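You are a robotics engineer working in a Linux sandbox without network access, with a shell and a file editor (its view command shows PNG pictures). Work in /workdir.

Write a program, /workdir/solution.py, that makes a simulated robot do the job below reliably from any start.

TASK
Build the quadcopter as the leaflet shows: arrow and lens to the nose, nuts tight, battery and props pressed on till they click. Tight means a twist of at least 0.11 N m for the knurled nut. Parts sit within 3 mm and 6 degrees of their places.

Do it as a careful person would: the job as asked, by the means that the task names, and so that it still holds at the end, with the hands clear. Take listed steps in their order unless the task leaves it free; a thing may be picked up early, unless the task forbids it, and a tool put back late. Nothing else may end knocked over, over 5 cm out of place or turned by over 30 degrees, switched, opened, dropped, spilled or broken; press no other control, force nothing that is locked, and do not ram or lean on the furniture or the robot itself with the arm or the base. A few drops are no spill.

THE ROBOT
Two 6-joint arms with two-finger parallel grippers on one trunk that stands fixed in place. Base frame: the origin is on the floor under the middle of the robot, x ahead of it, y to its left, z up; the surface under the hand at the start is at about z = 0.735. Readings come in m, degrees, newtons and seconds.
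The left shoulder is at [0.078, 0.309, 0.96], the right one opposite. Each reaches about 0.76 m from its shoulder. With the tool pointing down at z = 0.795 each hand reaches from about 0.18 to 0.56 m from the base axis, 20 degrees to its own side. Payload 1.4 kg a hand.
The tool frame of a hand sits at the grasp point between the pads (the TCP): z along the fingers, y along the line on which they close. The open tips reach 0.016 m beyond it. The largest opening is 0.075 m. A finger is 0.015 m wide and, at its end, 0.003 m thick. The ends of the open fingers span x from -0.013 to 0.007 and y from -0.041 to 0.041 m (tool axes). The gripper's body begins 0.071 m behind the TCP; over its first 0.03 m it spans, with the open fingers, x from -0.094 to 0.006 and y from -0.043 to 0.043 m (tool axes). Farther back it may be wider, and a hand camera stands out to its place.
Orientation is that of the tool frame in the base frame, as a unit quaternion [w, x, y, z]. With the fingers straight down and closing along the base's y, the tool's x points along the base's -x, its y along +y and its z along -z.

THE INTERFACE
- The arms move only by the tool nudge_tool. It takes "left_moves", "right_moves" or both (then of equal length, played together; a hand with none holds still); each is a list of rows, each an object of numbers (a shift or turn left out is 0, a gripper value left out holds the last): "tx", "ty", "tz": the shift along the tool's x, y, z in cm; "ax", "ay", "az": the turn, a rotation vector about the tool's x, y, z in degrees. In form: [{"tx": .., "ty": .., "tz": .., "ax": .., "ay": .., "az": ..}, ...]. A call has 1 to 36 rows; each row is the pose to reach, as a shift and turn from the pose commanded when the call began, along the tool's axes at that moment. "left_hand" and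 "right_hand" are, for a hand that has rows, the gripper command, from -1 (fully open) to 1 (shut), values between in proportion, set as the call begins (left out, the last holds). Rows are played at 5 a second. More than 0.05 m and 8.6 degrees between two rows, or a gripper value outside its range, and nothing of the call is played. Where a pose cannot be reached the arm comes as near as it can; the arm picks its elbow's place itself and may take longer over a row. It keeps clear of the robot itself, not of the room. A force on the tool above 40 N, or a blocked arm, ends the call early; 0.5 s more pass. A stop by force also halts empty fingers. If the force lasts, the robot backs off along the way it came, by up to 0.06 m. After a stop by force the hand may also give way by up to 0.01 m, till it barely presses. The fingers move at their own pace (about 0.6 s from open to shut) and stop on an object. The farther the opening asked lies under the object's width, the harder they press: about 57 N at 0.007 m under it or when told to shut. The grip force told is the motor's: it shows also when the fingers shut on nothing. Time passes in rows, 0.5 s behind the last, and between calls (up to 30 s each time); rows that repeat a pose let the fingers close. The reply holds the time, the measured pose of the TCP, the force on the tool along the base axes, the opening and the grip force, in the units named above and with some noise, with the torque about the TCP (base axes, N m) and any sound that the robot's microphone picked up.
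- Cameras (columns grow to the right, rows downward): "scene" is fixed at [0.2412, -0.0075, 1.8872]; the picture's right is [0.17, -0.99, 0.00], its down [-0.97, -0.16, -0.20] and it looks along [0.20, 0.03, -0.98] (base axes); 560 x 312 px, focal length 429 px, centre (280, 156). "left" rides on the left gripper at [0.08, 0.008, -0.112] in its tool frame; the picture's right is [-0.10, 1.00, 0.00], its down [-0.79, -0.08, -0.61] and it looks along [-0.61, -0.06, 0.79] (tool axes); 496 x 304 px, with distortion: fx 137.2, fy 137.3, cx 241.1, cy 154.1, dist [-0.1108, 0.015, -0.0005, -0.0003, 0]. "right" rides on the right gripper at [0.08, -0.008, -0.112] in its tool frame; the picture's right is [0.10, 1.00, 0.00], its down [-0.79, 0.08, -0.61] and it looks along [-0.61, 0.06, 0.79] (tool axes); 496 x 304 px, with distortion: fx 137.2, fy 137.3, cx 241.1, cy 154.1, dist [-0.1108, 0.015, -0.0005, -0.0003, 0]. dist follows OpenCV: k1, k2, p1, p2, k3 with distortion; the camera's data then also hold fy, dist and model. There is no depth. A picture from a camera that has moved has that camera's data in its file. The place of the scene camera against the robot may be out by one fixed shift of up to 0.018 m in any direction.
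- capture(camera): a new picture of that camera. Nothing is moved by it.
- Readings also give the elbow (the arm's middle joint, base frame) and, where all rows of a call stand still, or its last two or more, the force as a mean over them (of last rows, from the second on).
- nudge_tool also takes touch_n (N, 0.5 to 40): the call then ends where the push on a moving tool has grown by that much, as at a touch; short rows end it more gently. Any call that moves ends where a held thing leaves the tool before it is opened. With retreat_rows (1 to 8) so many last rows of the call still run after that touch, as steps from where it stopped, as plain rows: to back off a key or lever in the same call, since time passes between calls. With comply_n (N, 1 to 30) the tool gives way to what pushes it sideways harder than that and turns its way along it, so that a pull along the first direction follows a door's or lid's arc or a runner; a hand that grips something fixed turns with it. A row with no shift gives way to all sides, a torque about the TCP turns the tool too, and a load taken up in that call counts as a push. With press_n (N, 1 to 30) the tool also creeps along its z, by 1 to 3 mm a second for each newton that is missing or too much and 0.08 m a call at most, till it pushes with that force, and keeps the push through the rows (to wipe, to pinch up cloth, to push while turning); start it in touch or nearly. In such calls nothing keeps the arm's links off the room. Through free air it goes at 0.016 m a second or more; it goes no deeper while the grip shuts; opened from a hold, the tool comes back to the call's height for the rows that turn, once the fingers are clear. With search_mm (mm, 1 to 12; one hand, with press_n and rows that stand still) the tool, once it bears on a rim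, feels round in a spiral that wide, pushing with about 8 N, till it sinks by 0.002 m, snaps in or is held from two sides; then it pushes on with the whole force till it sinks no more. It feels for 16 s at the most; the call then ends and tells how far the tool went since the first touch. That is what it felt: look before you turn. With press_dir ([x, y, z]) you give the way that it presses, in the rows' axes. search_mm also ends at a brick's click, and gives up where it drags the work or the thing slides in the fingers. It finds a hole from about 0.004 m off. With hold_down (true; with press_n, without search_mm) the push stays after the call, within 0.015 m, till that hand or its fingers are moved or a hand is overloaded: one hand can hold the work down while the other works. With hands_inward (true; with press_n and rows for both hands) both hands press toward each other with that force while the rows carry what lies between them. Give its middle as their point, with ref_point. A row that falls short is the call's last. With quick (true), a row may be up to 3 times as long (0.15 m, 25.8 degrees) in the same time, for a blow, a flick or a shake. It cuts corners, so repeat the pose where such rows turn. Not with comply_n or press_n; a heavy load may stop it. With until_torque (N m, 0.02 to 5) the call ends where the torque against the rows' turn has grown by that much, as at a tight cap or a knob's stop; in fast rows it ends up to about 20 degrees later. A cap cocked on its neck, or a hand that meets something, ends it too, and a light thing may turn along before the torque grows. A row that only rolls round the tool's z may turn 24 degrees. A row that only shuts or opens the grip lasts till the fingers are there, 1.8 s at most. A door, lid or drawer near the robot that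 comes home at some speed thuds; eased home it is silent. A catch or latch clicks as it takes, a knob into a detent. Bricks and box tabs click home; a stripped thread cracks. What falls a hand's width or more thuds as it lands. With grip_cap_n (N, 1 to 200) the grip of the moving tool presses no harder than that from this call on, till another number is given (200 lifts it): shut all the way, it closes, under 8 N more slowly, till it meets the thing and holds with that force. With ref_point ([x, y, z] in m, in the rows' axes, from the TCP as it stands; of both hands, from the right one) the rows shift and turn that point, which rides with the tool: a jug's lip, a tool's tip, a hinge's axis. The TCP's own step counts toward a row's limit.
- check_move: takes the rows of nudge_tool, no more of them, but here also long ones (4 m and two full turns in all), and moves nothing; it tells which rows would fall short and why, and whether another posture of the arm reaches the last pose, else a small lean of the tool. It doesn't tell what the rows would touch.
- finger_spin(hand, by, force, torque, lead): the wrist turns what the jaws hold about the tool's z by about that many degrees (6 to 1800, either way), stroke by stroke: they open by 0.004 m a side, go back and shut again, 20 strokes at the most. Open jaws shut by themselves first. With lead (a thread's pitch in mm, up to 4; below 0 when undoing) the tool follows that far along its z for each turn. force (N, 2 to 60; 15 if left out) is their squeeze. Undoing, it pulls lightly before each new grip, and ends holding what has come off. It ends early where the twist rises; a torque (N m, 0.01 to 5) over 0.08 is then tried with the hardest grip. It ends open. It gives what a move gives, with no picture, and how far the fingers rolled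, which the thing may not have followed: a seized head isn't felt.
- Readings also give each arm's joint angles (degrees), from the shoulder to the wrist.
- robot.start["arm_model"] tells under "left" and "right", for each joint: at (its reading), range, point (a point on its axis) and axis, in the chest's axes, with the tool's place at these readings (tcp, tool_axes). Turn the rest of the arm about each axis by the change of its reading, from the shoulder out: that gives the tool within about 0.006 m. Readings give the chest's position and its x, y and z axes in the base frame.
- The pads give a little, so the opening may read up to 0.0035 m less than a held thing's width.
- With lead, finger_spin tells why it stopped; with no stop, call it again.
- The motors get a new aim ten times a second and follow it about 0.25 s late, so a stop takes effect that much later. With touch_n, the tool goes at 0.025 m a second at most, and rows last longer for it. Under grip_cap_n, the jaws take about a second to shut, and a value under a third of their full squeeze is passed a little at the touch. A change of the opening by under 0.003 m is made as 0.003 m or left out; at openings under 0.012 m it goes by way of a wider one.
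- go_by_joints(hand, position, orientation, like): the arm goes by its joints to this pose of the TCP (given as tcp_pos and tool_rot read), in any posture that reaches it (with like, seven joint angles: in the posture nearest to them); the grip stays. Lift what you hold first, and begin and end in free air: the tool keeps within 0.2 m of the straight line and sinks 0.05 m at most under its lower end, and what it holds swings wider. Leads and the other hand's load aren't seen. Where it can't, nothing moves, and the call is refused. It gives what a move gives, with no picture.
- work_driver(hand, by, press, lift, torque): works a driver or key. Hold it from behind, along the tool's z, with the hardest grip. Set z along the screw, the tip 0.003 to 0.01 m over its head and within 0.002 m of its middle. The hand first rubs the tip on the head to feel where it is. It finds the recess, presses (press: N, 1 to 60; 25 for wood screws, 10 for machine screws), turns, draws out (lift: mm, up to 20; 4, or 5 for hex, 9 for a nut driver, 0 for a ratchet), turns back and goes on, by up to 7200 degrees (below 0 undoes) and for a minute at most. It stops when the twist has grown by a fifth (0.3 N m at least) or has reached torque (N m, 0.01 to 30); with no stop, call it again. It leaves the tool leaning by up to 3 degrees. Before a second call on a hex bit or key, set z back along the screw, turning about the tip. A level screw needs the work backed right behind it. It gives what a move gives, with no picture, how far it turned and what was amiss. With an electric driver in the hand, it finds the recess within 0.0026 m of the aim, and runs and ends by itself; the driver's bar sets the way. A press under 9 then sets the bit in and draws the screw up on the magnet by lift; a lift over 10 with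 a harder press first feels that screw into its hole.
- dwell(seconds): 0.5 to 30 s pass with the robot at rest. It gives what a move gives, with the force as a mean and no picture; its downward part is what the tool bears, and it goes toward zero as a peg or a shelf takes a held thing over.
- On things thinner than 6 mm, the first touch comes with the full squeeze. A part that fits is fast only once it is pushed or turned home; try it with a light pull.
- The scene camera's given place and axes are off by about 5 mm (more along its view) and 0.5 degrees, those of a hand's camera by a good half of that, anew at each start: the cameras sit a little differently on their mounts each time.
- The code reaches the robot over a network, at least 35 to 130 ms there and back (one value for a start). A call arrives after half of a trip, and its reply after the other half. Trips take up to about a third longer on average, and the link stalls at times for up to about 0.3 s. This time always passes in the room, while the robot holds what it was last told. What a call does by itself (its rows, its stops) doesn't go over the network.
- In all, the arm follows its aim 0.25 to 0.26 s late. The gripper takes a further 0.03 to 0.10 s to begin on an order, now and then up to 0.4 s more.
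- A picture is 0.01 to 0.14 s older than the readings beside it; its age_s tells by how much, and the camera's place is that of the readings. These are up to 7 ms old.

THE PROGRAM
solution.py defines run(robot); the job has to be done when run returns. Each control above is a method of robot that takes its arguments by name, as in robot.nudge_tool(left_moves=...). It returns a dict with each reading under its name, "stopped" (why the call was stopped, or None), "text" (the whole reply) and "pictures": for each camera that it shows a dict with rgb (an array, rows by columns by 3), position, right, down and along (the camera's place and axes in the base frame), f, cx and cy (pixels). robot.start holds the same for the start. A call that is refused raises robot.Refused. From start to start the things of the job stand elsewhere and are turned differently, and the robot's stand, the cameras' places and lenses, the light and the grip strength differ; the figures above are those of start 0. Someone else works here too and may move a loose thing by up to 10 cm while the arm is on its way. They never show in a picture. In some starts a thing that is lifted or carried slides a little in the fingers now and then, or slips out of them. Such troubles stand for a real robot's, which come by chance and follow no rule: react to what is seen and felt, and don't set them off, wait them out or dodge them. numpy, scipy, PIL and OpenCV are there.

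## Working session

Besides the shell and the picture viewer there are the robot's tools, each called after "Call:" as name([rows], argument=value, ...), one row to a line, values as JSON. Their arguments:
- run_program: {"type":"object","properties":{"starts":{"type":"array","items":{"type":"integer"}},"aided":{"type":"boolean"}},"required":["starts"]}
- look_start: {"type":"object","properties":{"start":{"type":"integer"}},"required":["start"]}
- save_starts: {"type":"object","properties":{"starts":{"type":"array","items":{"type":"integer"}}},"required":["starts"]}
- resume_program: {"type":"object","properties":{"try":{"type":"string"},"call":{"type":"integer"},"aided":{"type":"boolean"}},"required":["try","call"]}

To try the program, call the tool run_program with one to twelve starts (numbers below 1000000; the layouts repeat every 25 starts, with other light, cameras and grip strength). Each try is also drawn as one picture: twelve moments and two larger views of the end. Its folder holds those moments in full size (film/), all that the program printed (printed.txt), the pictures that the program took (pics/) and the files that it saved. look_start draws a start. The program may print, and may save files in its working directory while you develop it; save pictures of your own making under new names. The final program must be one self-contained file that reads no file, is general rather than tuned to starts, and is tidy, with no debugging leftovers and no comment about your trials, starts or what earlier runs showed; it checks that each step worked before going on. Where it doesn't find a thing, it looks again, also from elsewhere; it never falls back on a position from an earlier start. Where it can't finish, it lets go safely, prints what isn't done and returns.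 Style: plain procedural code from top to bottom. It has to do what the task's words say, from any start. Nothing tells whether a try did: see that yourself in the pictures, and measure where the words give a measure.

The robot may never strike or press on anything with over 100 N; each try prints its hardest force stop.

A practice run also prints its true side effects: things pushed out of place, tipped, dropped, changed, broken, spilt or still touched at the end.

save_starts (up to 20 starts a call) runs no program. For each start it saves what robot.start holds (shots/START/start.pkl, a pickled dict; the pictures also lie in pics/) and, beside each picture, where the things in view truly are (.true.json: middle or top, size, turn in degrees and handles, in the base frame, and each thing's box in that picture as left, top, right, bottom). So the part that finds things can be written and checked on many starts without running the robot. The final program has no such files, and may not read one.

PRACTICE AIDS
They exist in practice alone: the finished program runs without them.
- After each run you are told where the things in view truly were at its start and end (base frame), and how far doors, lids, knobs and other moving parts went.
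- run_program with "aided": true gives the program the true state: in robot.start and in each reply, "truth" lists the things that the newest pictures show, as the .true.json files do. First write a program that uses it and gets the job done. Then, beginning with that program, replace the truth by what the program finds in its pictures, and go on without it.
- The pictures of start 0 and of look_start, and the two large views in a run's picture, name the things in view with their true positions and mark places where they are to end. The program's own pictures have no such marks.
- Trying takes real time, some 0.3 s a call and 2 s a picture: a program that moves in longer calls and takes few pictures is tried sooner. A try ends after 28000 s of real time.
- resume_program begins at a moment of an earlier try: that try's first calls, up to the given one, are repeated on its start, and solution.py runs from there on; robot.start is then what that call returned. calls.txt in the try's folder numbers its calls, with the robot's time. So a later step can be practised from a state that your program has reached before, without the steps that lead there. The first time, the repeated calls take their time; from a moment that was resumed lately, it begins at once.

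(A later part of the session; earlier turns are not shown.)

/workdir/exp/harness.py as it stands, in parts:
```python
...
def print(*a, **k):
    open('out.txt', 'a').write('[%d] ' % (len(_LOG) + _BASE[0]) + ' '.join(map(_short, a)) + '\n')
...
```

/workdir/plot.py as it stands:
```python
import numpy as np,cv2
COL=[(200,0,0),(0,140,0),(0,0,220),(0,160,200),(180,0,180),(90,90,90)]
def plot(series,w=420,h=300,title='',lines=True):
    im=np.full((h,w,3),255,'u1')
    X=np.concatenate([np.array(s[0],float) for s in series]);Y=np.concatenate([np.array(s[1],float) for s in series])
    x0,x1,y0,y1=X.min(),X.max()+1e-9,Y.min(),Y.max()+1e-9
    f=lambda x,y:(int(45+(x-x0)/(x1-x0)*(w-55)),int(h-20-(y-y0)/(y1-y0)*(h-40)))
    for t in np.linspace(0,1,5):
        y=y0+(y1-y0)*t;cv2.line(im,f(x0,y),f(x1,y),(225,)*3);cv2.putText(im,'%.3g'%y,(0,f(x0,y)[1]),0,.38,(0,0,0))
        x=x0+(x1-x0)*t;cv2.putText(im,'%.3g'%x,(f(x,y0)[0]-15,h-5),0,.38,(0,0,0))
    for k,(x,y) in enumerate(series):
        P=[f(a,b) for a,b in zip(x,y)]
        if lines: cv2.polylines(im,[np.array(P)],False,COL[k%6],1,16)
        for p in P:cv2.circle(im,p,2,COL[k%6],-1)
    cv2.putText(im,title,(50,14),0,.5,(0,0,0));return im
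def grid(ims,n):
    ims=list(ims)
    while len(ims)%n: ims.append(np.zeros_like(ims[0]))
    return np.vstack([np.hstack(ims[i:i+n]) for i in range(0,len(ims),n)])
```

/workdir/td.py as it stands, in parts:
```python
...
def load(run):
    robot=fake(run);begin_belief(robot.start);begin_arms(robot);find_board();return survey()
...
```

```bash
cd /workdir && cat src/l_plan.py src/m_skill.py; cat exp/harness.py exp/a1.py
```

```text
# ---------------------------------------------------------------- planning how to take a part and where to put it

def spun(p, degrees):
    return pose(R=turn(2, degrees)) @ pose(np.array(p) * MM)


def placed(p, degrees=0):
    return pose(np.array(p) * MM, turn(2, degrees))


# Ways to hold each kind: the middle between the pads (they close along its y), the width there, how far from that
# middle the fingertips may go sideways, down and up (mm), and a cost.
PROP_HOLDS = ([(placed((0, 0, 8.5), a), 14.4, (6.6, -7, 10), abs(a) / 200) for a in range(-45, 46, 15)]
              + [(placed((0, 0, 11), a), 14.4, (6.6, low, 8), cost) for a in range(60, 121, 15)
                 for low, cost in ((-3.4, .4), (-2, 1.5))]
              + [(pose((0, 0, 10 * MM), turn(0, 90)), 20, (30, -6.6, 6.6), 1)])
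HOLDS = {
    'arm': [(placed((x, 0, 2.5)), 16, (30, -2, 2.5), abs(x - 25) / 100) for x in (-18, -3, 12, 25, 40, 55)]
    + [(placed((ARM_LENGTH, 0, 16), a), 28, (13, -8.5, 14), 2.5) for a in range(0, 180, 15)],
    'clamp': [(spun((x, 0, 1.5), a), width, (30, low, 2), cost + (low > -2) * .2) for low in (-1, -3.5)
              for x, width, cost, turns in [(36, 13.4, .3, range(45, 360, 90))] + [(x, 46, 0, (0, 90)) for x in (-8, 0, 8)]
              for a in turns],
    'driver': [(spun((x, 0, 3.6), a), 44, (30, -3, 4), abs(x) / 100) for x in range(-12, 13, 6) for a in (0, 90)],
    'camera': [(placed((0, 0, 15.5)), 20, (12, -7, 7), 0), (placed((-5.5, 0, 15.5), 90), 31, (9, -7, 7), .5)],
    'autopilot': [(spun((x, 0, 3.6), a), 41, (30, -3, 4), abs(x) / 100) for x in range(-12, 13, 6) for a in (0, 90)],
    'deck': [(placed((x, 0, 27.5)), 44, (30, -9, 9), abs(x) / 100) for x in (-6, 0, 6)],
    'nut': [(placed((0, 0, 7.5), a), 16.5, (7.6, -6, 3.5), 0) for a in range(0, 180, 15)],
    'battery': [(placed((x, 0, 20)), 32, (30, -8, 7), (x / 25) ** 2) for x in (-27, -18, -9, 0, 9, 18, 27)],
    'green prop': PROP_HOLDS, 'orange prop': PROP_HOLDS}
# Where each kind belongs, by what steps it may be turned there, and how high above that it is still free (mm).
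SEATS = {
    'arm': ([spun((STUD * 2 ** .5, 0, 3), a) for a in (45, -45, 135, -135)], 360, STUD_TOP - 3),
    'clamp': ([placed((0, 0, 8))], 90, STUD_TOP - 8),
    'driver': ([placed((0, 0, 11))], 90, POST_TOP - 11),
    'camera': ([placed((-59, 0, 3))], 360, 6.3),
    'autopilot': ([placed((0, 0, 19))], 360, POST_TOP - 19),
    'deck': ([placed((0, 0, 11))], 360, STUD_TOP - 11),
    'nut': ([spun((STUD, STUD, 40), a) for a in (0, -90, 90, 180)], 15, STUD_TOP - 40),
    'battery': ([placed((0, 0, 40))], 180, 9),
    'green prop': ([spun((MOTOR * 2 ** .5, 0, 26.3), a) for a in (45, -135)], 15, SHAFT_TOP - 26.3),
    'orange prop': ([spun((MOTOR * 2 ** .5, 0, 26.3), a) for a in (-45, 135)], 15, SHAFT_TOP - 26.3)}
TIP_CORNERS = np.array([[-4.5, 0, 16], [5.8, 0, 16]]) * MM
GRASPS = {}


def site_distances():
    """For each cell of the table: how many mm it lies from where the frame and the motor arms come to be."""
    free = np.ones(MAP_SIZE, np.uint8)
    for kind, T in [('frame', np.eye(4))] + [('arm', seat) for seat in SEATS['arm'][0]]:
        free[top_heights(SHAPES[kind], T)[0]] = 0
    return cv2.distanceTransform(free, cv2.DIST_L2, 5)


FROM_SITE = site_distances()


def grasps_for(kind):
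    """Tool poses in the part's frame at which the fingers meet it only with their pads; their widths and costs."""
    if kind not in GRASPS:
        found = []
        R = np.concatenate([turn(1, np.arange(-180, 180, 5)) @ turn(2, roll) @ DOWN for roll in (0, 180)])
        for middle, width, limits, cost in HOLDS[kind]:
            (sideways, low, high), ahead, p = np.array(limits) * MM, R[:, :, 2], -R @ PAD
            tips, way = carry(pose(p, R), TIP_CORNERS), np.sign(ahead[:, :1].round(2))
            p[:, 0] -= way[:, 0] * ((tips[..., 0] * way).max(1) - sideways).clip(0)
            p[:, 2] += np.where(ahead[:, 2] < 0.2, (low - tips[..., 2].min(1)).clip(0), (high - tips[..., 2].max(1)).clip(None, 0))
            G = middle @ pose(p, R)
            x, y, z = np.moveaxis(carry(inverse(G), SKIN[kind]) / MM, -1, 0)
            back, front, thick = (np.interp(z, FINGER_LEVELS, v) for v in FINGER_SIZES)
            beside = abs(y) - width / 2
            met = (x > back - 1) & (x < front + 1) & (z < 17) & ((beside > 0.9) & (beside < 6 + thick) | (z < -58))
            found += [(T, width * MM, cost) for T in G[~met.any(1)]]
        GRASPS[kind] = [np.array(column) for column in zip(*found)]
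    return GRASPS[kind]


def free_seats(kind):
    """The poses in which one more part of a kind may end, their seats' numbers and their costs."""
    seats, step, _ = SEATS[kind]
    taken = [thing['seat'] for thing in THINGS.values() if thing['kind'] == kind and thing['placed']]
    options = [(i, a) for i in range(len(seats)) if i not in taken for a in range(0, 360, step)]
    return (np.array([seats[i] @ placed((0, 0, 0), a) for i, a in options]), [i for i, _ in options],
            np.array([0.3 * abs(np.sin(np.radians(a))) * (kind != 'nut') for _, a in options]))


def free_spots(name, maps):
    """Level places on the board to set a part down; the poses in which it is let go, and which place each leads to."""
    kind, rng = THINGS[name]['kind'], np.random.default_rng(0)
    edge = cv2.dilate(((heights([name]) < 0) | (FROM_SITE < 24)).astype(np.uint8), np.ones((9, 9)))
    ground = np.mgrid[-0.19:0.15:0.02, -0.4:0.41:0.02, 0:1].reshape(3, -1).T
    ground = ground[height_at(maps[16], ground) == 0]
    upright = lean(place_of(name)) < 40
    rests, releases, leads_to = [], [], []
    for lying in LYING[kind][:1 if upright else 3]:
        poses = pose(ground[rng.integers(len(ground), size=4000)], turn(2, rng.uniform(0, 360, 4000))) @ lying
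        points = carry(poses, SKIN[kind][::7])
        poses = poses[((height_at(maps[8], points) <= 0) & (height_at(edge, points) == 0)).all(1)]
        from_robot = abs(carry(inverse(WORLD['stand']), poses[:, :3, 3]) - [0.3, 0, 0])
        poses = poses[np.argsort(from_robot[:, 0] + 0.7 * from_robot[:, 1] + rng.uniform(0, 0.25, len(poses)))]
        poses = poses[:400 if upright else 130]
        for tip in (0,) if upright else (0, -14, 14, -26, 26):
            tipped = poses @ pose(R=turn(0, tip))
            lowest = carry(tipped[:1], SKIN[kind])[..., 2].min(initial=1)
            releases += [(T, abs(tip) / 40) for T in shifted(tipped, -lowest * UP)]
            leads_to += range(len(rests), len(rests) + len(poses))
        rests += list(poses)
    return releases, leads_to, rests


def reach_costs(hand, tools, rise, care=0.3):
    """For tool poses: what it costs to work there and that much higher; endless where the arm cannot.

    A stretched elbow makes the hand unsteady, which counts as much as the work needs care.
    """
    costs, slant = np.full(tools.shape[:-2], np.inf), 180 - lean(tools)
    camera_height = tools[..., 2, :] @ np.r_[0.082, 0, -0.114, 1]
    some = (slant < 62) & (camera_height > 0.022)
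    q = readings_for(hand, tools[some])
    room, stretch = spare(q), np.clip((85 - q[:, 2]) / 50, 0, 1)
    room[room > 3] = np.minimum(room[room > 3], spare(readings_for(hand, shifted(tools[some][room > 3], rise * UP))))
    cost = (slant[some] / 60) ** 2 * 0.6 + 3 / np.maximum(room, 3) + care * stretch ** 2
    costs[some] = np.where(room > 3, cost, np.inf)
    return costs


def room_costs(maps, tools, widths, putting):
    """What it costs that the open hand comes close to other things."""
    costs = np.full(len(tools), np.inf)
    for mm, gap, short, cost in ((1, 5, 3, 1.2), (2, 6, 3, .5), (2, 8, .6, .2), (4, 10, .6, 0)):
        short = short if putting else min(short, 1.2)
        costs[headroom(maps, tools, widths + (min(gap, 5) if putting else gap) * MM, mm) > -short * MM] = cost
    return costs


def plan(name, aside=False):
    """The first move of the cheapest way to get a part to a seat, setting it down between if need be or if told to."""
    kind, holder = THINGS[name]['kind'], THINGS[name]['hand']
    maps, (seats, numbers, seat_costs) = terrain([name]), free_seats(kind)
    G, widths, own_costs = grasps_for(kind)
    if holder:
        G, widths = np.r_[G, [inverse(THINGS[name]['T'])]], np.r_[widths, THINGS[name]['width']]
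        own_costs = np.r_[own_costs, 0]
    places, extras, leads_to = np.r_[[place_of(name)], seats], np.r_[np.inf, seat_costs], list(range(len(seats) + 1))
    costs = np.array([np.r_[reach_costs(hand, places[:1, None] @ G, 0.02),
                            reach_costs(hand, seats[:, None] @ G, (SEATS[kind][2] + 8) * MM, 1.5)] for hand in SIDE])
    for p, T in enumerate(places):
        some = np.nonzero(np.isfinite(costs[:, p]).any(0))[0]
        costs[:, p, some] += room_costs(maps, T @ G[some], widths[some], p > 0) + own_costs[some] * (1 if p else 0.3)
    if holder:
        costs[:, 0] = np.inf
        costs[list(SIDE).index(holder), 0, -1] = 0
    ends, checked, best = costs, len(places), None
    for steps in (1, 2, 3):
        if steps == 2:
            releases, rest_numbers, rests = free_spots(name, maps)
            if not rests:
                break
            leads_to += [len(places) + len(releases) + i for i in rest_numbers + list(range(len(rests)))]
            places = np.r_[places, [T for T, _ in releases], rests]
            extras = np.r_[extras, [cost for _, cost in releases], np.full(len(rests), np.inf)]
        useful = np.nonzero(np.isfinite(ends).any((0, 1)) | (steps == 3) & (np.arange(len(G)) % 2 == 0))[0]
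        if not len(useful):
            continue
        more = [reach_costs(hand, places[checked:, None] @ G[useful], 0.02) + 0.3 * own_costs[useful] for hand in SIDE]
        costs, seen = np.concatenate([ends[..., useful], more], 1).astype(np.float32), set()
        for _ in range(150):
            moves, worth = cheapest_moves(costs, extras, np.array(leads_to), checked, steps, aside)
            visits = {(p, g) for _, g, *pair in moves for p in pair if p >= checked} - seen
            if not visits:
                break
            for p, _ in visits:
                some = np.nonzero(np.isfinite(costs[:, p]).any(0))[0]
                costs[:, p, some] += room_costs(maps, places[p] @ G[useful[some]], widths[useful[some]], False)
                seen |= {(p, g) for g in some}
        if moves and not visits and (best is None or worth < best['cost']):
            h, g, _, p = moves[0]
            best = {'cost': worth, 'hand': list(SIDE)[h], 'grasp': G[useful[g]], 'width': widths[useful[g]],
                    'to': places[p], 'seat': numbers[p - 1] if p < checked else None, 'steps': len(moves)}
        if best and best['cost'] < steps + 1.9:
            break
    return best


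def cheapest_moves(costs, extras, leads_to, seat_count, steps, aside):
    """At most so many moves (hand, grasp, from, to) that lead from place 0 to a seat, and their whole cost."""
    still = np.where((np.arange(len(extras)) < seat_count), 0, np.inf)
    tables = []
    for step in range(steps):
        putting = costs + (extras + still[leads_to]).astype(np.float32)[:, None]
        putting[:, :seat_count * (aside and step == steps - 1)] = np.inf
        whole = 1 + costs + putting.min(1, keepdims=True)
        tables.append((whole, putting))
        still = np.r_[still[:seat_count], whole.min((0, 2))[seat_count:]]
    moves, p, worth = [], 0, whole[:, 0].min()
    for whole, putting in tables[::-1]:
        if np.isfinite(worth) and not 0 < p < seat_count:
            h, g = np.unravel_index(whole[:, p].argmin(), whole[:, p].shape)
            moves.append((h, g, p, putting[h, :, g].argmin()))
            p = leads_to[moves[-1][3]]
    return moves, worth


# ---------------------------------------------------------------- taking and setting down

def above(hand, T, height):
    return risen(hand, readings_for(hand, T), height)


def descend(hand, T, start, end):
    """Goes over to the upright line through the tool pose T and down it, between two heights above T."""
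    heights_passed = np.linspace(start, end, 2 + int(abs(start - end) / 0.006))
    first = 3 if tool_pose(hand)[2, 3] - T[2, 3] < start - 0.002 else 1
    return follow(hand, [above(hand, T, h) for h in np.r_[[start] * first, heights_passed[1:]]])


def turn_wrist(hand, step):
    """Turns some joints by small angles, each with a run-up from its higher side, and leaves the others at rest."""
    q, raising = ARMS[hand]['q'], np.where(joint_slopes(hand, ARMS[hand]['q'])[2] < 0, -1, 1)
    run_up = np.where(step != 0, step + 1.5 * raising, 0)
    return follow(hand, [q + run_up] * 2 + list(np.linspace(q + run_up, q + step, 4)[1:]))


def turn_shoulder(hand, rise, firmness=0.0):
    """Raises or lowers the hand by the shoulder alone, with that many degrees to spare against friction."""
    q = ARMS[hand]['q']
    step = np.eye(6)[1] * (rise / joint_slopes(hand, q)[2, 1] - np.sign(rise) * firmness)
    return follow(hand, list(np.linspace(q, q + step, 3 + int(abs(step[1]) / 0.3))[1:]))


def joint_steps(hand, now, goal):
    """The turns of shoulder and wrist that bring a pose riding with the tool to the goal's place and heading.

    Also gives how many mm each of these turns makes up for.
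    """
    stand, q = WORLD['stand'], ARMS[hand]['q']
    J = both(stand[:3, :3]) @ joint_slopes(hand, q + angle_errors(hand, q), carry(inverse(stand), now[None, :3, 3])[0])
    rows, joints, step = [0, 1, 2, 5], [1, 3, 4, 5], np.zeros(6)
    step[joints] = np.linalg.solve(J[np.ix_(rows, joints)], twist_between(now, goal)[rows])
    return step, abs(step) * np.r_[0, 0, 0, np.linalg.norm(J[:2, 3:5], axis=0) / MM, 0.7]


def widest_gap(maps, T, width):
    """By how much more than a part's width the jaws can open at a tool pose."""
    shut = min(headroom(maps, T, width + 5 * MM, 1), 0)
    return next((mm for mm in (16, 12, 9, 7) if width + mm * MM <= OPEN
                 and headroom(maps, T, width + mm * MM, 2) > shut - 0.001), 5) * MM


def is_there(name, view):
    """Whether a close view shows the part as it is believed to lie; if it clearly lies otherwise, that is noted.

    Glare can hide much of a part, so less is asked of the view each time that the part had to be found again.
    """
    thing = THINGS[name]
    kind, T = thing['kind'], thing['T']
    count, share, _ = view['fits'].get(name, (0, 0, 0))
    found = poses_at(name, carry(T, ANCHOR[kind][None])[0] * [1, 1, 0], [view], 0.012, heights([name]))
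    mine = likeness(name, T, [view])[1]
    print('there?', count, share, mine, [(s, lean(F), gap_between(F, T)) for s, F in found[:1]])
    if found and found[0][0] > max(mine + 0.06, 0.35):
        note_lying(name, found[0][1])
        thing['known'] = take_in(view['hand'], view, [name], 0.6)[1] > 0.6
        return False
    thing['known'] = share > 0.5 - 0.12 * thing.get('doubted', 0)
    thing['doubted'] = 0 if thing['known'] else thing.get('doubted', 0) + 1
    return thing['known']


def is_held(name):
    """Whether the jaws are still as wide as the part; if not, it is lost."""
    thing = THINGS[name]
    if thing['hand'] and ARMS[thing['hand']]['opening'] < min(thing['width'] - 0.0045, 0.01):
        print(name, 'is not between the fingers')
        hand_over(name, None)
        thing['known'] = False
    return bool(thing['hand'])


def take(name, move):
    """Takes a part with the planned grasp; tells whether it is held that way."""
    hand, grasp, width = move['hand'], move['grasp'], move['width']
    thing, maps = THINGS[name], terrain([name])
    gap = widest_gap(maps, thing['T'] @ grasp, width)
    if not travel(hand, above(hand, thing['T'] @ grasp, 0.06), **{hand + '_hand': grip_value(width + gap)}):
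        return False
    view = look(hand)
    if not is_there(name, view):
        return False
    descend(hand, thing['T'] @ grasp, 0.055, 0.02)
    if look(hand)['fits'][name][1] < 0.55 * view['fits'][name][1]:
        thing['known'] = False
        return False
    aim = thing['T'] @ grasp
    low = headroom(maps, aim, width, 1) < 0.0016
    descend(hand, aim, 0.016, -0.002 * low)
    for _ in range(3):
        miss = twist_between(tool_pose(hand), aim)
        print('down', miss * TW, felt_force(hand), 'gap', gap / MM, ARMS[hand]['q'])
        if np.hypot(*miss[:2]) < 0.003 and -0.0017 < miss[2] < 0.002:
            break
        descend(hand, shifted(aim, miss[:3] * 0.5), 0.008, -0.002 * low)
    set_jaws(hand, 0, grip_cap_n=10)
    play(hand, [ARMS[hand]['command']] * 2, grip_cap_n=200, **{hand + '_hand': 1})
    hand_over(name, hand)
    thing.update({'width': width, 'just taken': True})
    middle = carry(thing['T'] @ grasp, PAD[None])[0]
    loosen_about(name, PAD, spreads((.3, 3, .3), (1.5, .7, 1.5)))
    A = np.zeros((1, UNKNOWNS))
    A[0, thing['slot']:thing['slot'] + 6] = lever(thing['T'][:3, 3], middle)[1]
    learn(A, -middle[1:2], [0.0002])
    follow(hand, rising(hand, ARMS[hand]['q'], 0.035))
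    if not is_held(name):
        return False
    before = thing['T']
    fit = look(hand)['fits'][name]
    print('lifted', fit, twist_between(before, thing['T']) * TW, ARMS[hand]['opening'] / MM, gap_between(inverse(thing['T']), grasp))
    return fit[1] > 0.5 and np.less(gap_between(inverse(thing['T']), grasp), 5).all()


def let_go(name, rise=0.05):
    """Opens the jaws, goes straight up and takes a picture of the part."""
    thing = THINGS[name]
    hand = thing['hand']
    set_jaws(hand, thing['width'] + widest_gap(terrain(), tool_pose(hand), thing['width']))
    hand_over(name, None)
    loosen(thing['slot'], spreads(1, 1.5))
    follow(hand, rising(hand, ARMS[hand]['q'], rise, 8))
    return hand


def set_down(name, T):
    """Sets a held part down at a free place and notes how it has come to lie."""
    thing = THINGS[name]
    hand, aim = thing['hand'], T @ inverse(thing['T'])
    if travel(hand, above(hand, aim, 0.025)) and is_held(name):
        descend(hand, aim, 0.022, -0.002)
        let_go(name, 0.06)
        note_lying(name, rested(thing['kind'], thing['T'], heights([name])))
        loosen(thing['slot'], spreads((1.5, 1.5, 0), (0, 0, 3)))
        is_there(name, look(hand))


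# ---------------------------------------------------------------- fitting a held part

# Where to try, in turn: along the camera's view, which is the least sure way, and across it.
TRIES = np.array([(0, 0), (-1.1, 0), (1.1, 0), (0, 0), (-.6, 1), (-.6, -1), (-2.3, 0), (2.3, 0), (.8, 1), (.8, -1)]) * MM
# Half the length and width of what first bears on the studs or the cradle (mm).
FEET = {**dict.fromkeys(KIT, (0, 0)), 'clamp': (STUD, STUD), 'deck': (STUD, STUD), 'driver': (POST, POST),
        'autopilot': (POST, POST), 'camera': (10, 10), 'battery': (14, 16)}


def pushing(hand, point, force):
    """By how much the joints' commands must lead for the tool to push a point with that force."""
    stand = WORLD['stand']
    J = joint_slopes(hand, ARMS[hand]['q'], carry(inverse(stand), point[None])[0])[:3]
    return np.degrees(J.T @ (force @ stand[:3, :3])) / STIFFNESS


def height_over(name, goal):
    return place_of(name)[2, 3] - goal[2, 3]


def aim_at(name, top):
    """From just above, sets the wrist so that the shoulder alone will lower a held part through the pose top."""
    hand, lag = THINGS[name]['hand'], np.zeros(6)
    for i in range(8):
        step, worth = joint_steps(hand, place_of(name), top)
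        if height_over(name, top) < 0.0025:
            turn_shoulder(hand, 0.005 - height_over(name, top), 0.15 * i)
        elif worth.max() < 0.4 + 0.05 * i:
            break
        else:
            wanted, moving = ARMS[hand]['q'] + step, worth > 0.3
            turn_wrist(hand, (step + lag) * moving)
            lag += 0.4 * (wanted - ARMS[hand]['q']) * moving
    print('  tuned', i, worth[3:], twist_between(top, place_of(name)) * TW)


def slide_down(name, goal):
    """Lowers a part that has entered to its seat, shaking it where it sticks; tells whether it got there."""
    hand, stuck = THINGS[name]['hand'], 0
    while stuck < 5 and is_held(name):
        height = height_over(name, goal)
        if height < (0.0018 if stuck else 0.001):
            return True
        shake = placed(np.array([1, 1j, -1, -1j])[stuck % 4:][:1].view(float).tolist() + [0], 1.5 * (-1) ** stuck)
        aim = goal @ (shake if stuck else np.eye(4)) @ inverse(THINGS[name]['T'])
        descend(hand, aim, height - 0.002, max(height - 0.012, -0.003) - 0.001 * stuck)
        print('   down', twist_between(goal, place_of(name)) * TW, felt_force(hand))
        stuck = 0 if height_over(name, goal) < height - 0.002 else stuck + 1
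    return is_held(name) and height_over(name, goal) < 0.0025


def note_blocked(name, top):
    """A held part that cannot be lowered lies with its lowest corner on what it should enter."""
    T, (x, y) = place_of(name), FEET[THINGS[name]['kind']]
    corner = min(carry(T, np.array([(*p, 0) for p in oblong(-x, x, -y, y)]) * MM), key=lambda p: p[2])
    if abs(top[2, 3] - corner[2]) < 0.004:
        learn((lever(T[:3, 3], corner) @ thing_slopes(name))[2:3], [top[2, 3] - corner[2]], [0.0007])


def hover_over(name, top):
    """Brings a held part to just above the pose top, with a look on the way; tells whether it is still held."""
    hand = THINGS[name]['hand']
    if travel(hand, above(hand, top @ inverse(THINGS[name]['T']), 0.025)) and is_held(name):
        fits = look(hand)['fits']
        print('over', fits[name], fits['board'], twist_between(top, place_of(name)) * TW, ARMS[hand]['q'])
        descend(hand, top @ inverse(THINGS[name]['T']), 0.022, 0.006)
        return is_held(name)
    return False


def insert(name, goal):
    """Brings a held part over its seat and into it, trying round about if need be; tells whether it has entered."""
    hand, top = THINGS[name]['hand'], shifted(goal, SEATS[THINGS[name]['kind']][2] * MM * UP)
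    if not hover_over(name, top):
        return False
    for offset in TRIES:
        view = look(hand)
        print(' seen', view['fits'][name], view['fits']['board'], offset)
        aim_at(name, shifted(top, turn(2, heading(top[:3, 3] - view['T'][:3, 3]))[:, :2] @ offset))
        for firmness in (0.3, 0.8):
            turn_shoulder(hand, -height_over(name, top) - 0.005, firmness)
            print('  dipped', twist_between(top, place_of(name)) * TW, felt_force(hand))
            if not is_held(name) or height_over(name, top) < -0.003:
                return is_held(name)
        note_blocked(name, top)
        turn_shoulder(hand, 0.005 - height_over(name, top), 0.1)
    return False


def is_seated(name, goal, view):
    """Whether the view shows the part in its seat."""
    count, share, _ = view['fits'].get(name, (0, 0, 0))
    miss = twist_between(goal, THINGS[name]['T'])
    print('seated?', count, share, miss * TW)
    return share > 0.45 and np.linalg.norm(miss[:3]) < 0.0026 and np.linalg.norm(miss[3:]) < np.radians(5)


def fit(name, aside=False):
    """Takes a part and fits it to a seat, or only sets it aside; tells whether that has been done."""
    thing, anew = THINGS[name], False
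    for attempt in range(10):
        if not thing['known'] and not find_again(name):
            return False
        move = plan(name, aside or anew and bool(thing['hand']))
        if move is None:
            return False
        print('PLAN', name, move['hand'], move['seat'], move['steps'], move['cost'], move['width'] / MM,
              180 - lean(place_of(name) @ move['grasp']), 180 - lean(move['to'] @ move['grasp']))
        anew = False
        if not thing['hand'] and not take(name, move):
            continue
        if move['seat'] is None:
            set_down(name, move['to'])
            if aside and not thing['hand']:
                return True
        elif fasten(name, move['to']):
            thing.update(placed=True, seat=move['seat'])
            learn(thing_slopes(name)[:5], twist_between(thing['T'], move['to'])[:5], spreads((.7, .7, .3), .5)[:5])
            return True
        else:
            anew = True
    return False


def fasten(name, goal):
    kind = THINGS[name]['kind']
    if not insert(name, goal):
        return False
    slide_down(name, goal)
    if not is_held(name):
        return False
    return is_seated(name, goal, look(let_go(name)))


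def in_the_way():
    """The loose parts that lie where the motor arms come to be."""
    return [name for name, thing in THINGS.items() if thing['known'] and not thing['placed']
            and height_at(FROM_SITE, carry(thing['T'], SKIN[thing['kind']])).min() < 14]


# ======== development harness
import pickle, time, traceback, types, builtins, glob, os
_LOG = []
_T0 = time.time()
_BASE = [0]
TW = np.array([1e3] * 3 + [57.3] * 3)
def _short(x):
    if isinstance(x, (np.ndarray, tuple, list)): return '(' + ' '.join(_short(v) for v in x) + ')'
    return ('%.0f' if abs(x) > 20 else '%.1f' if abs(x) > 1 else '%.2f') % x if isinstance(x, (float, np.floating)) else str(x)
def print(*a, **k):
    open('out.txt', 'a').write('[%d] ' % (len(_LOG) + _BASE[0]) + ' '.join(map(_short, a)) + '\n')
def _pack(r):
    r = dict(r)
    if r.get('pictures'):
        r['pictures'] = {c: {**p, 'rgb': cv2.imencode('.png', p['rgb'])[1]} for c, p in r['pictures'].items()}
    return r
def _proxy(robot):
    def wrap(name):
        def call(**kw):
            try: r = getattr(robot, name)(**kw)
            except robot.Refused as e:
                _LOG.append((name, kw, str(e))); raise
            _LOG.append((name, kw, _pack(r)))
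            for line in r.get('text', '').splitlines():
                if 'sound' in line.lower(): print('SOUND', line[:150])
            return r
        return call
    return types.SimpleNamespace(start=robot.start, Refused=robot.Refused, **{n: wrap(n) for n in
        ('nudge_tool', 'capture', 'go_by_joints', 'check_move', 'finger_spin', 'dwell')})
def _key(r): return np.r_[r['time_s'] / 1000, r['left_tcp_pos'], r['right_tcp_pos']]
def mark(tag):
    if _LOG and _LOG[-1][0] == 'capture': note_reading(WORLD['robot'].dwell(seconds=.5))
    n = len(_LOG) + _BASE[0]
    things = {k: {a: b for a, b in t.items() if a != 'tops'} for k, t in THINGS.items()}
    pickle.dump((_key(WORLD['reading']), n, {k: v for k, v in WORLD.items() if k not in ('robot', 'bare', 'views', 'reading')}, ARMS, things), open('ck%d.pkl' % n, 'wb'))
    print('MARK', tag, 't=%.0f real=%.0f' % (WORLD['reading']['time_s'], time.time() - _T0))
def resumed(robot):
    if robot.start['time_s'] < 1: return False
    cks = [(np.abs(pickle.load(open(f, 'rb'))[0] - _key(robot.start)).max(), f) for f in glob.glob('/workdir/runs/*/ck*.pkl')]
    d, f = min(cks); _, n, W, A, T = pickle.load(open(f, 'rb'))
    WORLD.update(W, robot=robot, views=[]); ARMS.update(A); THINGS.update(T); _BASE[0] = n
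    note_reading(robot.start); print('RESUMED', f, d * 1e3); open('from.txt', 'w').write(f)
    return True
_run = run
def run(robot):
    np.set_printoptions(precision=2, suppress=True, linewidth=200)
    try: _run(_proxy(robot))
    except Exception: print(traceback.format_exc()); builtins.print(traceback.format_exc()[-600:])
    finally:
        pickle.dump((_pack(robot.start), _LOG), open('log.pkl', 'wb'))
        print('real %.0f s cpu %.0f s' % (time.time() - _T0, time.process_time()))
def run(robot):
    if not resumed(robot):
        begin_belief(robot.start);begin_arms(robot);find_board();find_parts(survey())
    print([n for n in THINGS if not THINGS[n]['known']])
    for name in in_the_way():
        if THINGS[name]['kind']!='arm':
            mark('aside '+name);print('RESULT',fit(name,True))
    for kind in ('arm','clamp','driver','camera','autopilot','deck'):
        for name in sorted((n for n,t in THINGS.items() if t['kind']==kind and not t['placed']),key=lambda n:n not in in_the_way()):
            mark(name)
            if not fit(name): print('FAILED',name);return
    mark('nuts')
```

```bash
cd /workdir && ls runs | tail -8; python3 - <<'E'
import json,glob
f=glob.glob('shots/0/*.true.json')+glob.glob('shots/0/pics/*.true.json')
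d=json.load(open(f[0]));print(d.keys());print(d['things'][:2]);print([t for t in d['things'] if 'nut' in t['name']][:1])
E
grep -l truth runs/*/printed.txt | head -3; cat dev.py
```

```text
015_start28
016_start11
017_start22
017_start28
017_start6
018_start28
018_start31
018_start47
dict_keys(['time_s', 'things'])
[{'name': 'motor arm', 'centre': [0.498, 0.465, 0.746], 'size': [0.136, 0.029, 0.031], 'yaw': 176.0, 'tilt': 91, 'foot_top_z': [0.727, 0.765], 'box': [111, 97, 137, 144]}, {'name': 'motor arm', 'centre': [0.372, 0.361, 0.762], 'size': [0.136, 0.029, 0.031], 'yaw': -71.0, 'tilt': 0, 'foot_top_z': [0.747, 0.778], 'box': [123, 160, 175, 177]}]
[{'name': 'knurled nut', 'centre': [0.397, 0.093, 0.753], 'size': [0.017, 0.017, 0.012], 'yaw': 0.0, 'tilt': 0, 'foot_top_z': [0.747, 0.759], 'box': [246, 174, 253, 181]}]
runs/004_start0/printed.txt
import pickle,json,time,sys,os,glob
for f in sorted(glob.glob('/workdir/src/*.py')): exec(compile(open(f).read(),f,'exec'))
from plot import grid,plot
np.set_printoptions(precision=2,suppress=True,linewidth=200)
def show(fn,im): cv2.imwrite(fn,np.ascontiguousarray(im[:,:,::-1]))
def zoom(view,P,size,n=480,pts=(),g=.6):
    P=np.array(P,float);C=view['T'][:3,3];a=unit(P-C);r=unit(np.cross(a,[1e-3,0,1]));d=np.cross(a,r);s=size/n
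    u,v=np.meshgrid(np.arange(n)-n/2,np.arange(n)-n/2)
    uv=project(view,P+u[...,None]*r*s+v[...,None]*d*s).astype('f4')
    im=(255*np.clip(cv2.remap(view['image'],uv[...,0],uv[...,1],cv2.INTER_CUBIC)*.7,0,1)**g).astype('u1')
    for px,col in pts:
        if not len(px): continue
        R=rays_through(view,px);R=R[R@a>.1];X=R*(np.linalg.norm(P-C)/(R@a))[:,None]
        for x,y in zip(X@r/s+n/2,X@d/s+n/2):
            if 0<x<n and 0<y<n: cv2.circle(im,(int(x*8),int(y*8)),7,col,-1,16,3)
    return im
def outline(view,scene=None):
    sc=list((scene or view['scene']).values());s=outline_samples(view,sc,[i for i in range(len(sc)) if i!=1])
    return s['pixel'] if s else np.zeros((0,2))
def over(view,P=None,size=.12,n=480,scene=None,text=''):
    px=outline(view,scene)
    if P is not None: im=zoom(view,P,size,n,[(px,(255,0,0))])
    else:
        k=n/304;im=cv2.resize((255*np.clip(view['image']*.7,0,1)**.6).astype('u1'),None,fx=k,fy=k,interpolation=cv2.INTER_CUBIC)
        for x,y in (px+.5)*k-.5: cv2.circle(im,(int(x*8),int(y*8)),6,(255,0,0),-1,16,3)
    cv2.putText(im,str(text),(4,16),0,.5,(255,255,0),1);return im
TW=np.array([1e3]*3+[57.3]*3)
import types
def unpack(r):
    if isinstance(r,str): return r
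    r=dict(r)
    if r.get('pictures'): r['pictures']={c:{**p,'rgb':cv2.imdecode(p['rgb'],1)} for c,p in r['pictures'].items()}
    return r
class Refused(Exception): pass
class End(Exception): pass
POS=[0]
def fake(run,stop=10**9):
    start,log=pickle.load(open(glob.glob(f'/workdir/runs/{run}/log.pkl')[0],'rb'))[:2];POS[0]=0
    def wrap(name):
        def call(**kw):
            if POS[0]>=min(len(log),stop): raise End('end')
            n,k,r=log[POS[0]]
            if n!=name: raise End(f'diverged at {POS[0]}: {n} logged, {name} asked')
            POS[0]+=1
            if isinstance(r,str): raise Refused(r)
            return unpack(r)
        return call
    return types.SimpleNamespace(start=unpack(start),Refused=Refused,log=log,**{n:wrap(n) for n in('nudge_tool','capture','go_by_joints','check_move','finger_spin','dwell')})
def pics(run,calls,crop=(0,304,100,400),k=1.5,fn='v/a.png',per=4):
    log=fake(run).log;ims=[];base=base_of(run)
    for c in calls:
        while log[c-1-base][0]!='capture': c+=1
        p=list(log[c-1-base][2]['pictures'].values())[0]
        im=cv2.resize(cv2.imdecode(p['rgb'],1)[crop[0]:crop[1],crop[2]:crop[3]],None,fx=k,fy=k,interpolation=cv2.INTER_CUBIC)
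        cv2.putText(im,str(c),(4,16),0,.5,(255,255,0),1);ims.append(im)
    while len(ims)%min(per,len(ims)): ims.append(ims[0]*0)
    show(fn,np.vstack([np.hstack(ims[i:i+per]) for i in range(0,len(ims),per)]))
def replay(run,stop):
    """re-run that try's own solution.py on its log up to a call; gives its globals"""
    src=open(f'/workdir/runs/{run}/solution.py').read().split('# ======== development harness')[0]
    g={'print':lambda *a,**k:None,'TW':TW};exec(src,g)
    try: g['run'](fake(run,stop))
    except End as e: print(e)
    for k in('WORLD','ARMS','THINGS'): globals()[k].clear();globals()[k].update(g[k])
    return g
def rerun(run,stop=10**9,patch=''):
    """that try's own solution (with its harness, prints off) on its log; patch may wrap functions"""
    d=glob.glob(f'/workdir/runs/{run}')[0];os.makedirs('/tmp/dry',exist_ok=True);cwd=os.getcwd();os.chdir('/tmp/dry')
    g={};exec(open(d+'/solution.py').read(),g);g.update(print=lambda *a,**k:None,say=print,POS=POS);exec(patch,g)
    try: g['_run'](g['_proxy'](fake(run,stop)))
    except End as e: print(e)
    os.chdir(cwd)
    for k in('WORLD','ARMS','THINGS'): globals()[k].clear();globals()[k].update(g[k])
    return g
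def trace(run):
    """per call: hand, all row commands (joint angles), measured q"""
    r=fake(run);cmd={};out={}
    for i,(n,k,rep) in enumerate(r.log):
        if isinstance(rep,str) or n=='capture': continue
        for h in SIDE:
            if n=='go_by_joints' and k['hand']==h:
                w,x,y,z=k['orientation'];cmd[h]=pose(k['position'],Rotation.from_quat([x,y,z,w]).as_matrix())
            if n=='nudge_tool' and h+'_moves' in k and h in cmd:
                Ts=np.array([cmd[h]@pose(np.array([m['tx'],m['ty'],m['tz']])/100,Rotation.from_rotvec([m['ax'],m['ay'],m['az']],degrees=True).as_matrix()) for m in k[h+'_moves']])
                cmd[h]=Ts[-1];out[i+1]=(h,joints_for(h,Ts),read_angles(h,rep),rep)
    return out
def ck(run,n):
    _,n,W,A,T=pickle.load(open(glob.glob(f'/workdir/runs/{run}/ck{n}.pkl')[0],'rb'));WORLD.clear();WORLD.update(W,views=[]);ARMS.update(A);THINGS.update(T)
def why(n):
    kind=THINGS[n]['kind'];G,w,c=grasps_for(kind);maps=terrain([n]);T=place_of(n)
    print(n,T[:3,3]*1e3,round(heading(T[:3,0])),round(lean(T)),len(G))
    for hand in SIDE:
        r=reach_costs(hand,T@G,.02);ok=np.isfinite(r);pick=ok.copy();pick[ok]=np.isfinite(room_costs(maps,T@G[ok],w[ok],False)) if ok.any() else []
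        print(hand,'pick',ok.sum(),pick.sum(),end=' seats ')
        for S in free_seats(kind)[0][::max(1,len(free_seats(kind)[0])//8)]:
            r=reach_costs(hand,S@G,(SEATS[kind][2]+8)*MM);ok=np.isfinite(r)
            print(ok.sum(),np.isfinite(room_costs(maps,S@G[ok],w[ok],True)).sum() if ok.any() else 0,end=' | ')
        print()

def base_of(run):
    f=glob.glob(f'/workdir/runs/{run}/from.txt');return int(open(f[0]).read().split('ck')[-1][:-4]) if f else 0
```

Call:
resume_program(try="018_start47", call=311, aided=true)

```text
start 47: the program ran to its end; ended at 1011 s after 114 calls; force stops 0; side effects: qd deck is still touched; picture: runs/019_start47/film.png
truly, at the start (base frame, m): motor arm middle [0.301, 0.562, 0.759], turned -115.0 degrees; motor arm middle [0.367, 0.405, 0.762], turned 90.0 degrees; motor arm middle [0.429, 0.405, 0.762], turned 90.0 degrees; motor arm middle [0.468, 0.533, 0.762], turned -28.0 degrees; arm clamp plate middle [0.335, 0.28, 0.757], turned -90.0 degrees; motor driver board middle [0.31, 0.125, 0.751], turned 101.0 degrees; autopilot board middle [0.535, 0.313, 0.754], turned 105.0 degrees; nose camera middle [0.551, 0.447, 0.758], turned -21.0 degrees; top deck middle [0.542, -0.13, 0.766], turned -90.0 degrees; knurled nut middle [0.399, -0.361, 0.753], turned 174.0 degrees; knurled nut middle [0.272, -0.116, 0.753], turned -145.0 degrees; knurled nut middle [0.251, 0.126, 0.741], turned 110.0 degrees; clip-in battery middle [0.54, -0.226, 0.761], turned -180.0 degrees; orange push-on prop middle [0.291, -0.355, 0.754], turned -111.0 degrees; green push-on prop middle [0.357, -0.193, 0.754], turned 92.0 degrees; orange push-on prop middle [0.401, -0.201, 0.754], turned 84.0 degrees
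truly, at the end (base frame, m): motor arm middle [0.534, 0.135, 0.766], turned 44.0 degrees; motor arm middle [0.531, 0.023, 0.766], turned -45.0 degrees; motor arm middle [0.42, 0.137, 0.766], turned 135.0 degrees; motor arm middle [0.417, 0.024, 0.766], turned -136.0 degrees; arm clamp plate middle [0.476, 0.08, 0.757], turned -92.0 degrees; motor driver board middle [0.475, 0.08, 0.762], turned 88.0 degrees; autopilot board middle [0.475, 0.08, 0.77], turned -92.0 degrees; nose camera middle [0.412, 0.083, 0.762], turned -92.0 degrees; top deck middle [0.463, 0.081, 0.777], turned -92.0 degrees; knurled nut middle [0.447, 0.11, 0.793], turned -30.0 degrees; knurled nut middle [0.272, -0.116, 0.753], turned -145.0 degrees; knurled nut middle [0.251, 0.126, 0.741], turned 110.0 degrees; clip-in battery middle [0.54, -0.226, 0.761], turned -180.0 degrees; orange push-on prop middle [0.291, -0.355, 0.754], turned -111.0 degrees; green push-on prop middle [0.357, -0.193, 0.754], turned 92.0 degrees; orange push-on prop middle [0.401, -0.201, 0.754], turned 84.0 degrees
```

```bash
cd /workdir && cat runs/019_start47/out.txt; ls runs/019_start47
```

```text
[311] RESUMED /workdir/runs/018_start47/ck311.pkl 0.50
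[311] PLAN nut 2 left 2 1 25
[314] there? 22 0.90 0.52 ((0.52 0.18 (0.24 14.4)))
[317] down (0.57 0.93 1.5 -0.06 -0.03 -0.00) (-1.3 1.4 -0.72) gap 16.0 (48 58 69 31 92 0.40)
[321] lifted (27 0.91 0.89) (0.39 -0.03 0.27 0.09 0.10 -0.10) 15.5 (1.0 0.16)
[323] over (25 0.76 0.08) (915 0.74 7.0) (3.0 2.8 25 0.27 -0.04 0.15) (24 32 98 30 81 -23)
[326] MARK hover t=680 real=1010
[331]   tuned 5 (0.09 0.43 0.03) (2.5 -0.73 7.2 -0.94 -0.17 0.09)
[332] dipped (-0.92 0.85 -5.1 -0.28 1.1 0.15) (-0.58 -0.62 -0.21)
[333] dipped (-1.0 0.14 -4.6 -0.28 1.1 0.05) (1.5 -0.56 -2.4)
[336]   tuned 1 (0.02 0.32 0.06) (0.83 -0.82 3.0 -0.61 0.08 0.03)
[337] dipped (-1.4 0.32 -5.7 -0.12 1.2 0.04) (-1.5 0.66 0.48)
[338] dipped (-0.78 0.82 -5.1 -0.12 0.95 0.18) (1.6 0.24 -1.7)
[341]   tuned 1 (0.37 0.42 0.06) (1.3 -0.23 4.3 -0.56 0.03 0.13)
[342] dipped (-0.21 0.71 -4.9 -0.11 0.81 0.18) (0.01 -0.40 -0.00)
[343] dipped (-0.44 0.31 -5.3 -0.07 0.90 0.08) (-0.73 0.08 1.8)
[345] MARK dipped t=718 real=1106
[346] range -80 125 (((0.45 0.11 0.80) -20.0 0))
[348] stroke 0 80 (-0.43 -0.09 4.1 0.16 -0.06 0.45) (-2.1 0.45 -1.7) (0.09 0.08 0.01) 15.2 (((0.45 0.11 0.80) -100 0))
[353] stroke 1 285 (1.6 2.5 3.0 0.66 -0.36 0.49) (-1.4 0.26 -0.18) (0.01 0.02 0.02) 15.5 (((0.45 0.11 0.80) 76 0))
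[358] stroke 2 490 (2.1 2.4 3.1 0.69 -0.52 0.39) (-0.41 0.09 0.69) (0.07 0.04 0.02) 15.5 (((0.45 0.11 0.80) -103 0))
[363] stroke 3 695 (1.1 2.1 1.9 0.44 -0.29 0.24) (-0.42 0.39 0.49) (0.05 0.03 -0.01) 16.1 (((0.45 0.11 0.80) 54 0))
[368] stroke 4 900 (1.6 2.3 0.52 0.72 -0.40 0.11) (0.08 0.50 0.20) (0.06 0.06 -0.02) 15.5 (((0.45 0.11 0.80) -148 0))
[373] stroke 5 1105 (2.5 3.3 0.28 0.68 -0.58 0.58) (-0.23 0.59 1.1) (0.05 0.09 0.01) 16.4 (((0.45 0.11 0.80) 9.0 0))
[378] stroke 6 1310 (2.6 3.6 -0.35 1.0 -0.56 0.54) (-0.91 0.28 -0.11) (0.10 0.02 0.04) 15.5 (((0.45 0.11 0.80) 168 0))
[383] stroke 7 1515 (2.2 2.9 -0.55 0.71 -0.49 0.48) (-0.71 0.18 0.59) (0.03 0.06 0.01) 16.4 (((0.45 0.11 0.79) -34 0))
[388] stroke 8 1720 (3.0 4.0 -0.68 1.1 -0.38 0.64) (0.74 0.02 0.54) (0.05 0.05 0.00) 15.5 (((0.45 0.11 0.79) 124 0))
[393] stroke 9 1925 (3.2 4.2 -0.74 0.89 -0.56 0.66) (-0.54 0.13 -0.01) (0.04 0.03 0.01) 16.4 (((0.45 0.11 0.79) -76 0))
[398] stroke 10 2130 (2.7 4.1 -0.51 0.89 -0.64 0.84) (-0.54 0.46 -0.07) (0.07 0.03 0.00) 15.5 (((0.45 0.11 0.79) 79 0))
[403] stroke 11 2335 (0.71 1.9 0.02 0.40 -0.01 0.81) (-1.1 0.21 -0.14) (0.03 -0.05 0.06) 15.8 (((0.45 0.11 0.79) -18.0 0))
[408] stroke 12 2540 (-4.8 -7.1 0.22 -1.8 0.78 0.55) (-1.9 -0.76 0.20) (-0.01 -0.03 0.04) 13.6 (((0.45 0.11 0.79) -18.0 0))
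[413] stroke 13 2745 (-3.6 -4.4 -0.07 -0.87 0.72 0.02) (-1.5 -1.3 -0.12) (0.01 0.01 -0.02) 15.2 (((0.45 0.11 0.79) -30 0))
[418] stroke 14 2950 (-4.1 -6.1 0.21 -1.4 1.2 0.37) (-2.1 -1.0 2.8) (0.00 -0.04 0.00) 13.6 (((0.45 0.11 0.79) -30 0))
[423] stroke 15 3155 (-4.2 -6.0 1.2 -1.3 0.70 0.23) (-2.6 -1.2 0.68) (0.01 0.00 0.02) 13.3 (((0.45 0.11 0.79) -30 0))
[425] MARK end t=1011 real=2933
[425] real 2933 s cpu 9 s
calls.txt
ck326.pkl
ck345.pkl
ck425.pkl
film
film.png
from.txt
log.pkl
out.txt
pics
printed.txt
solution.py
```

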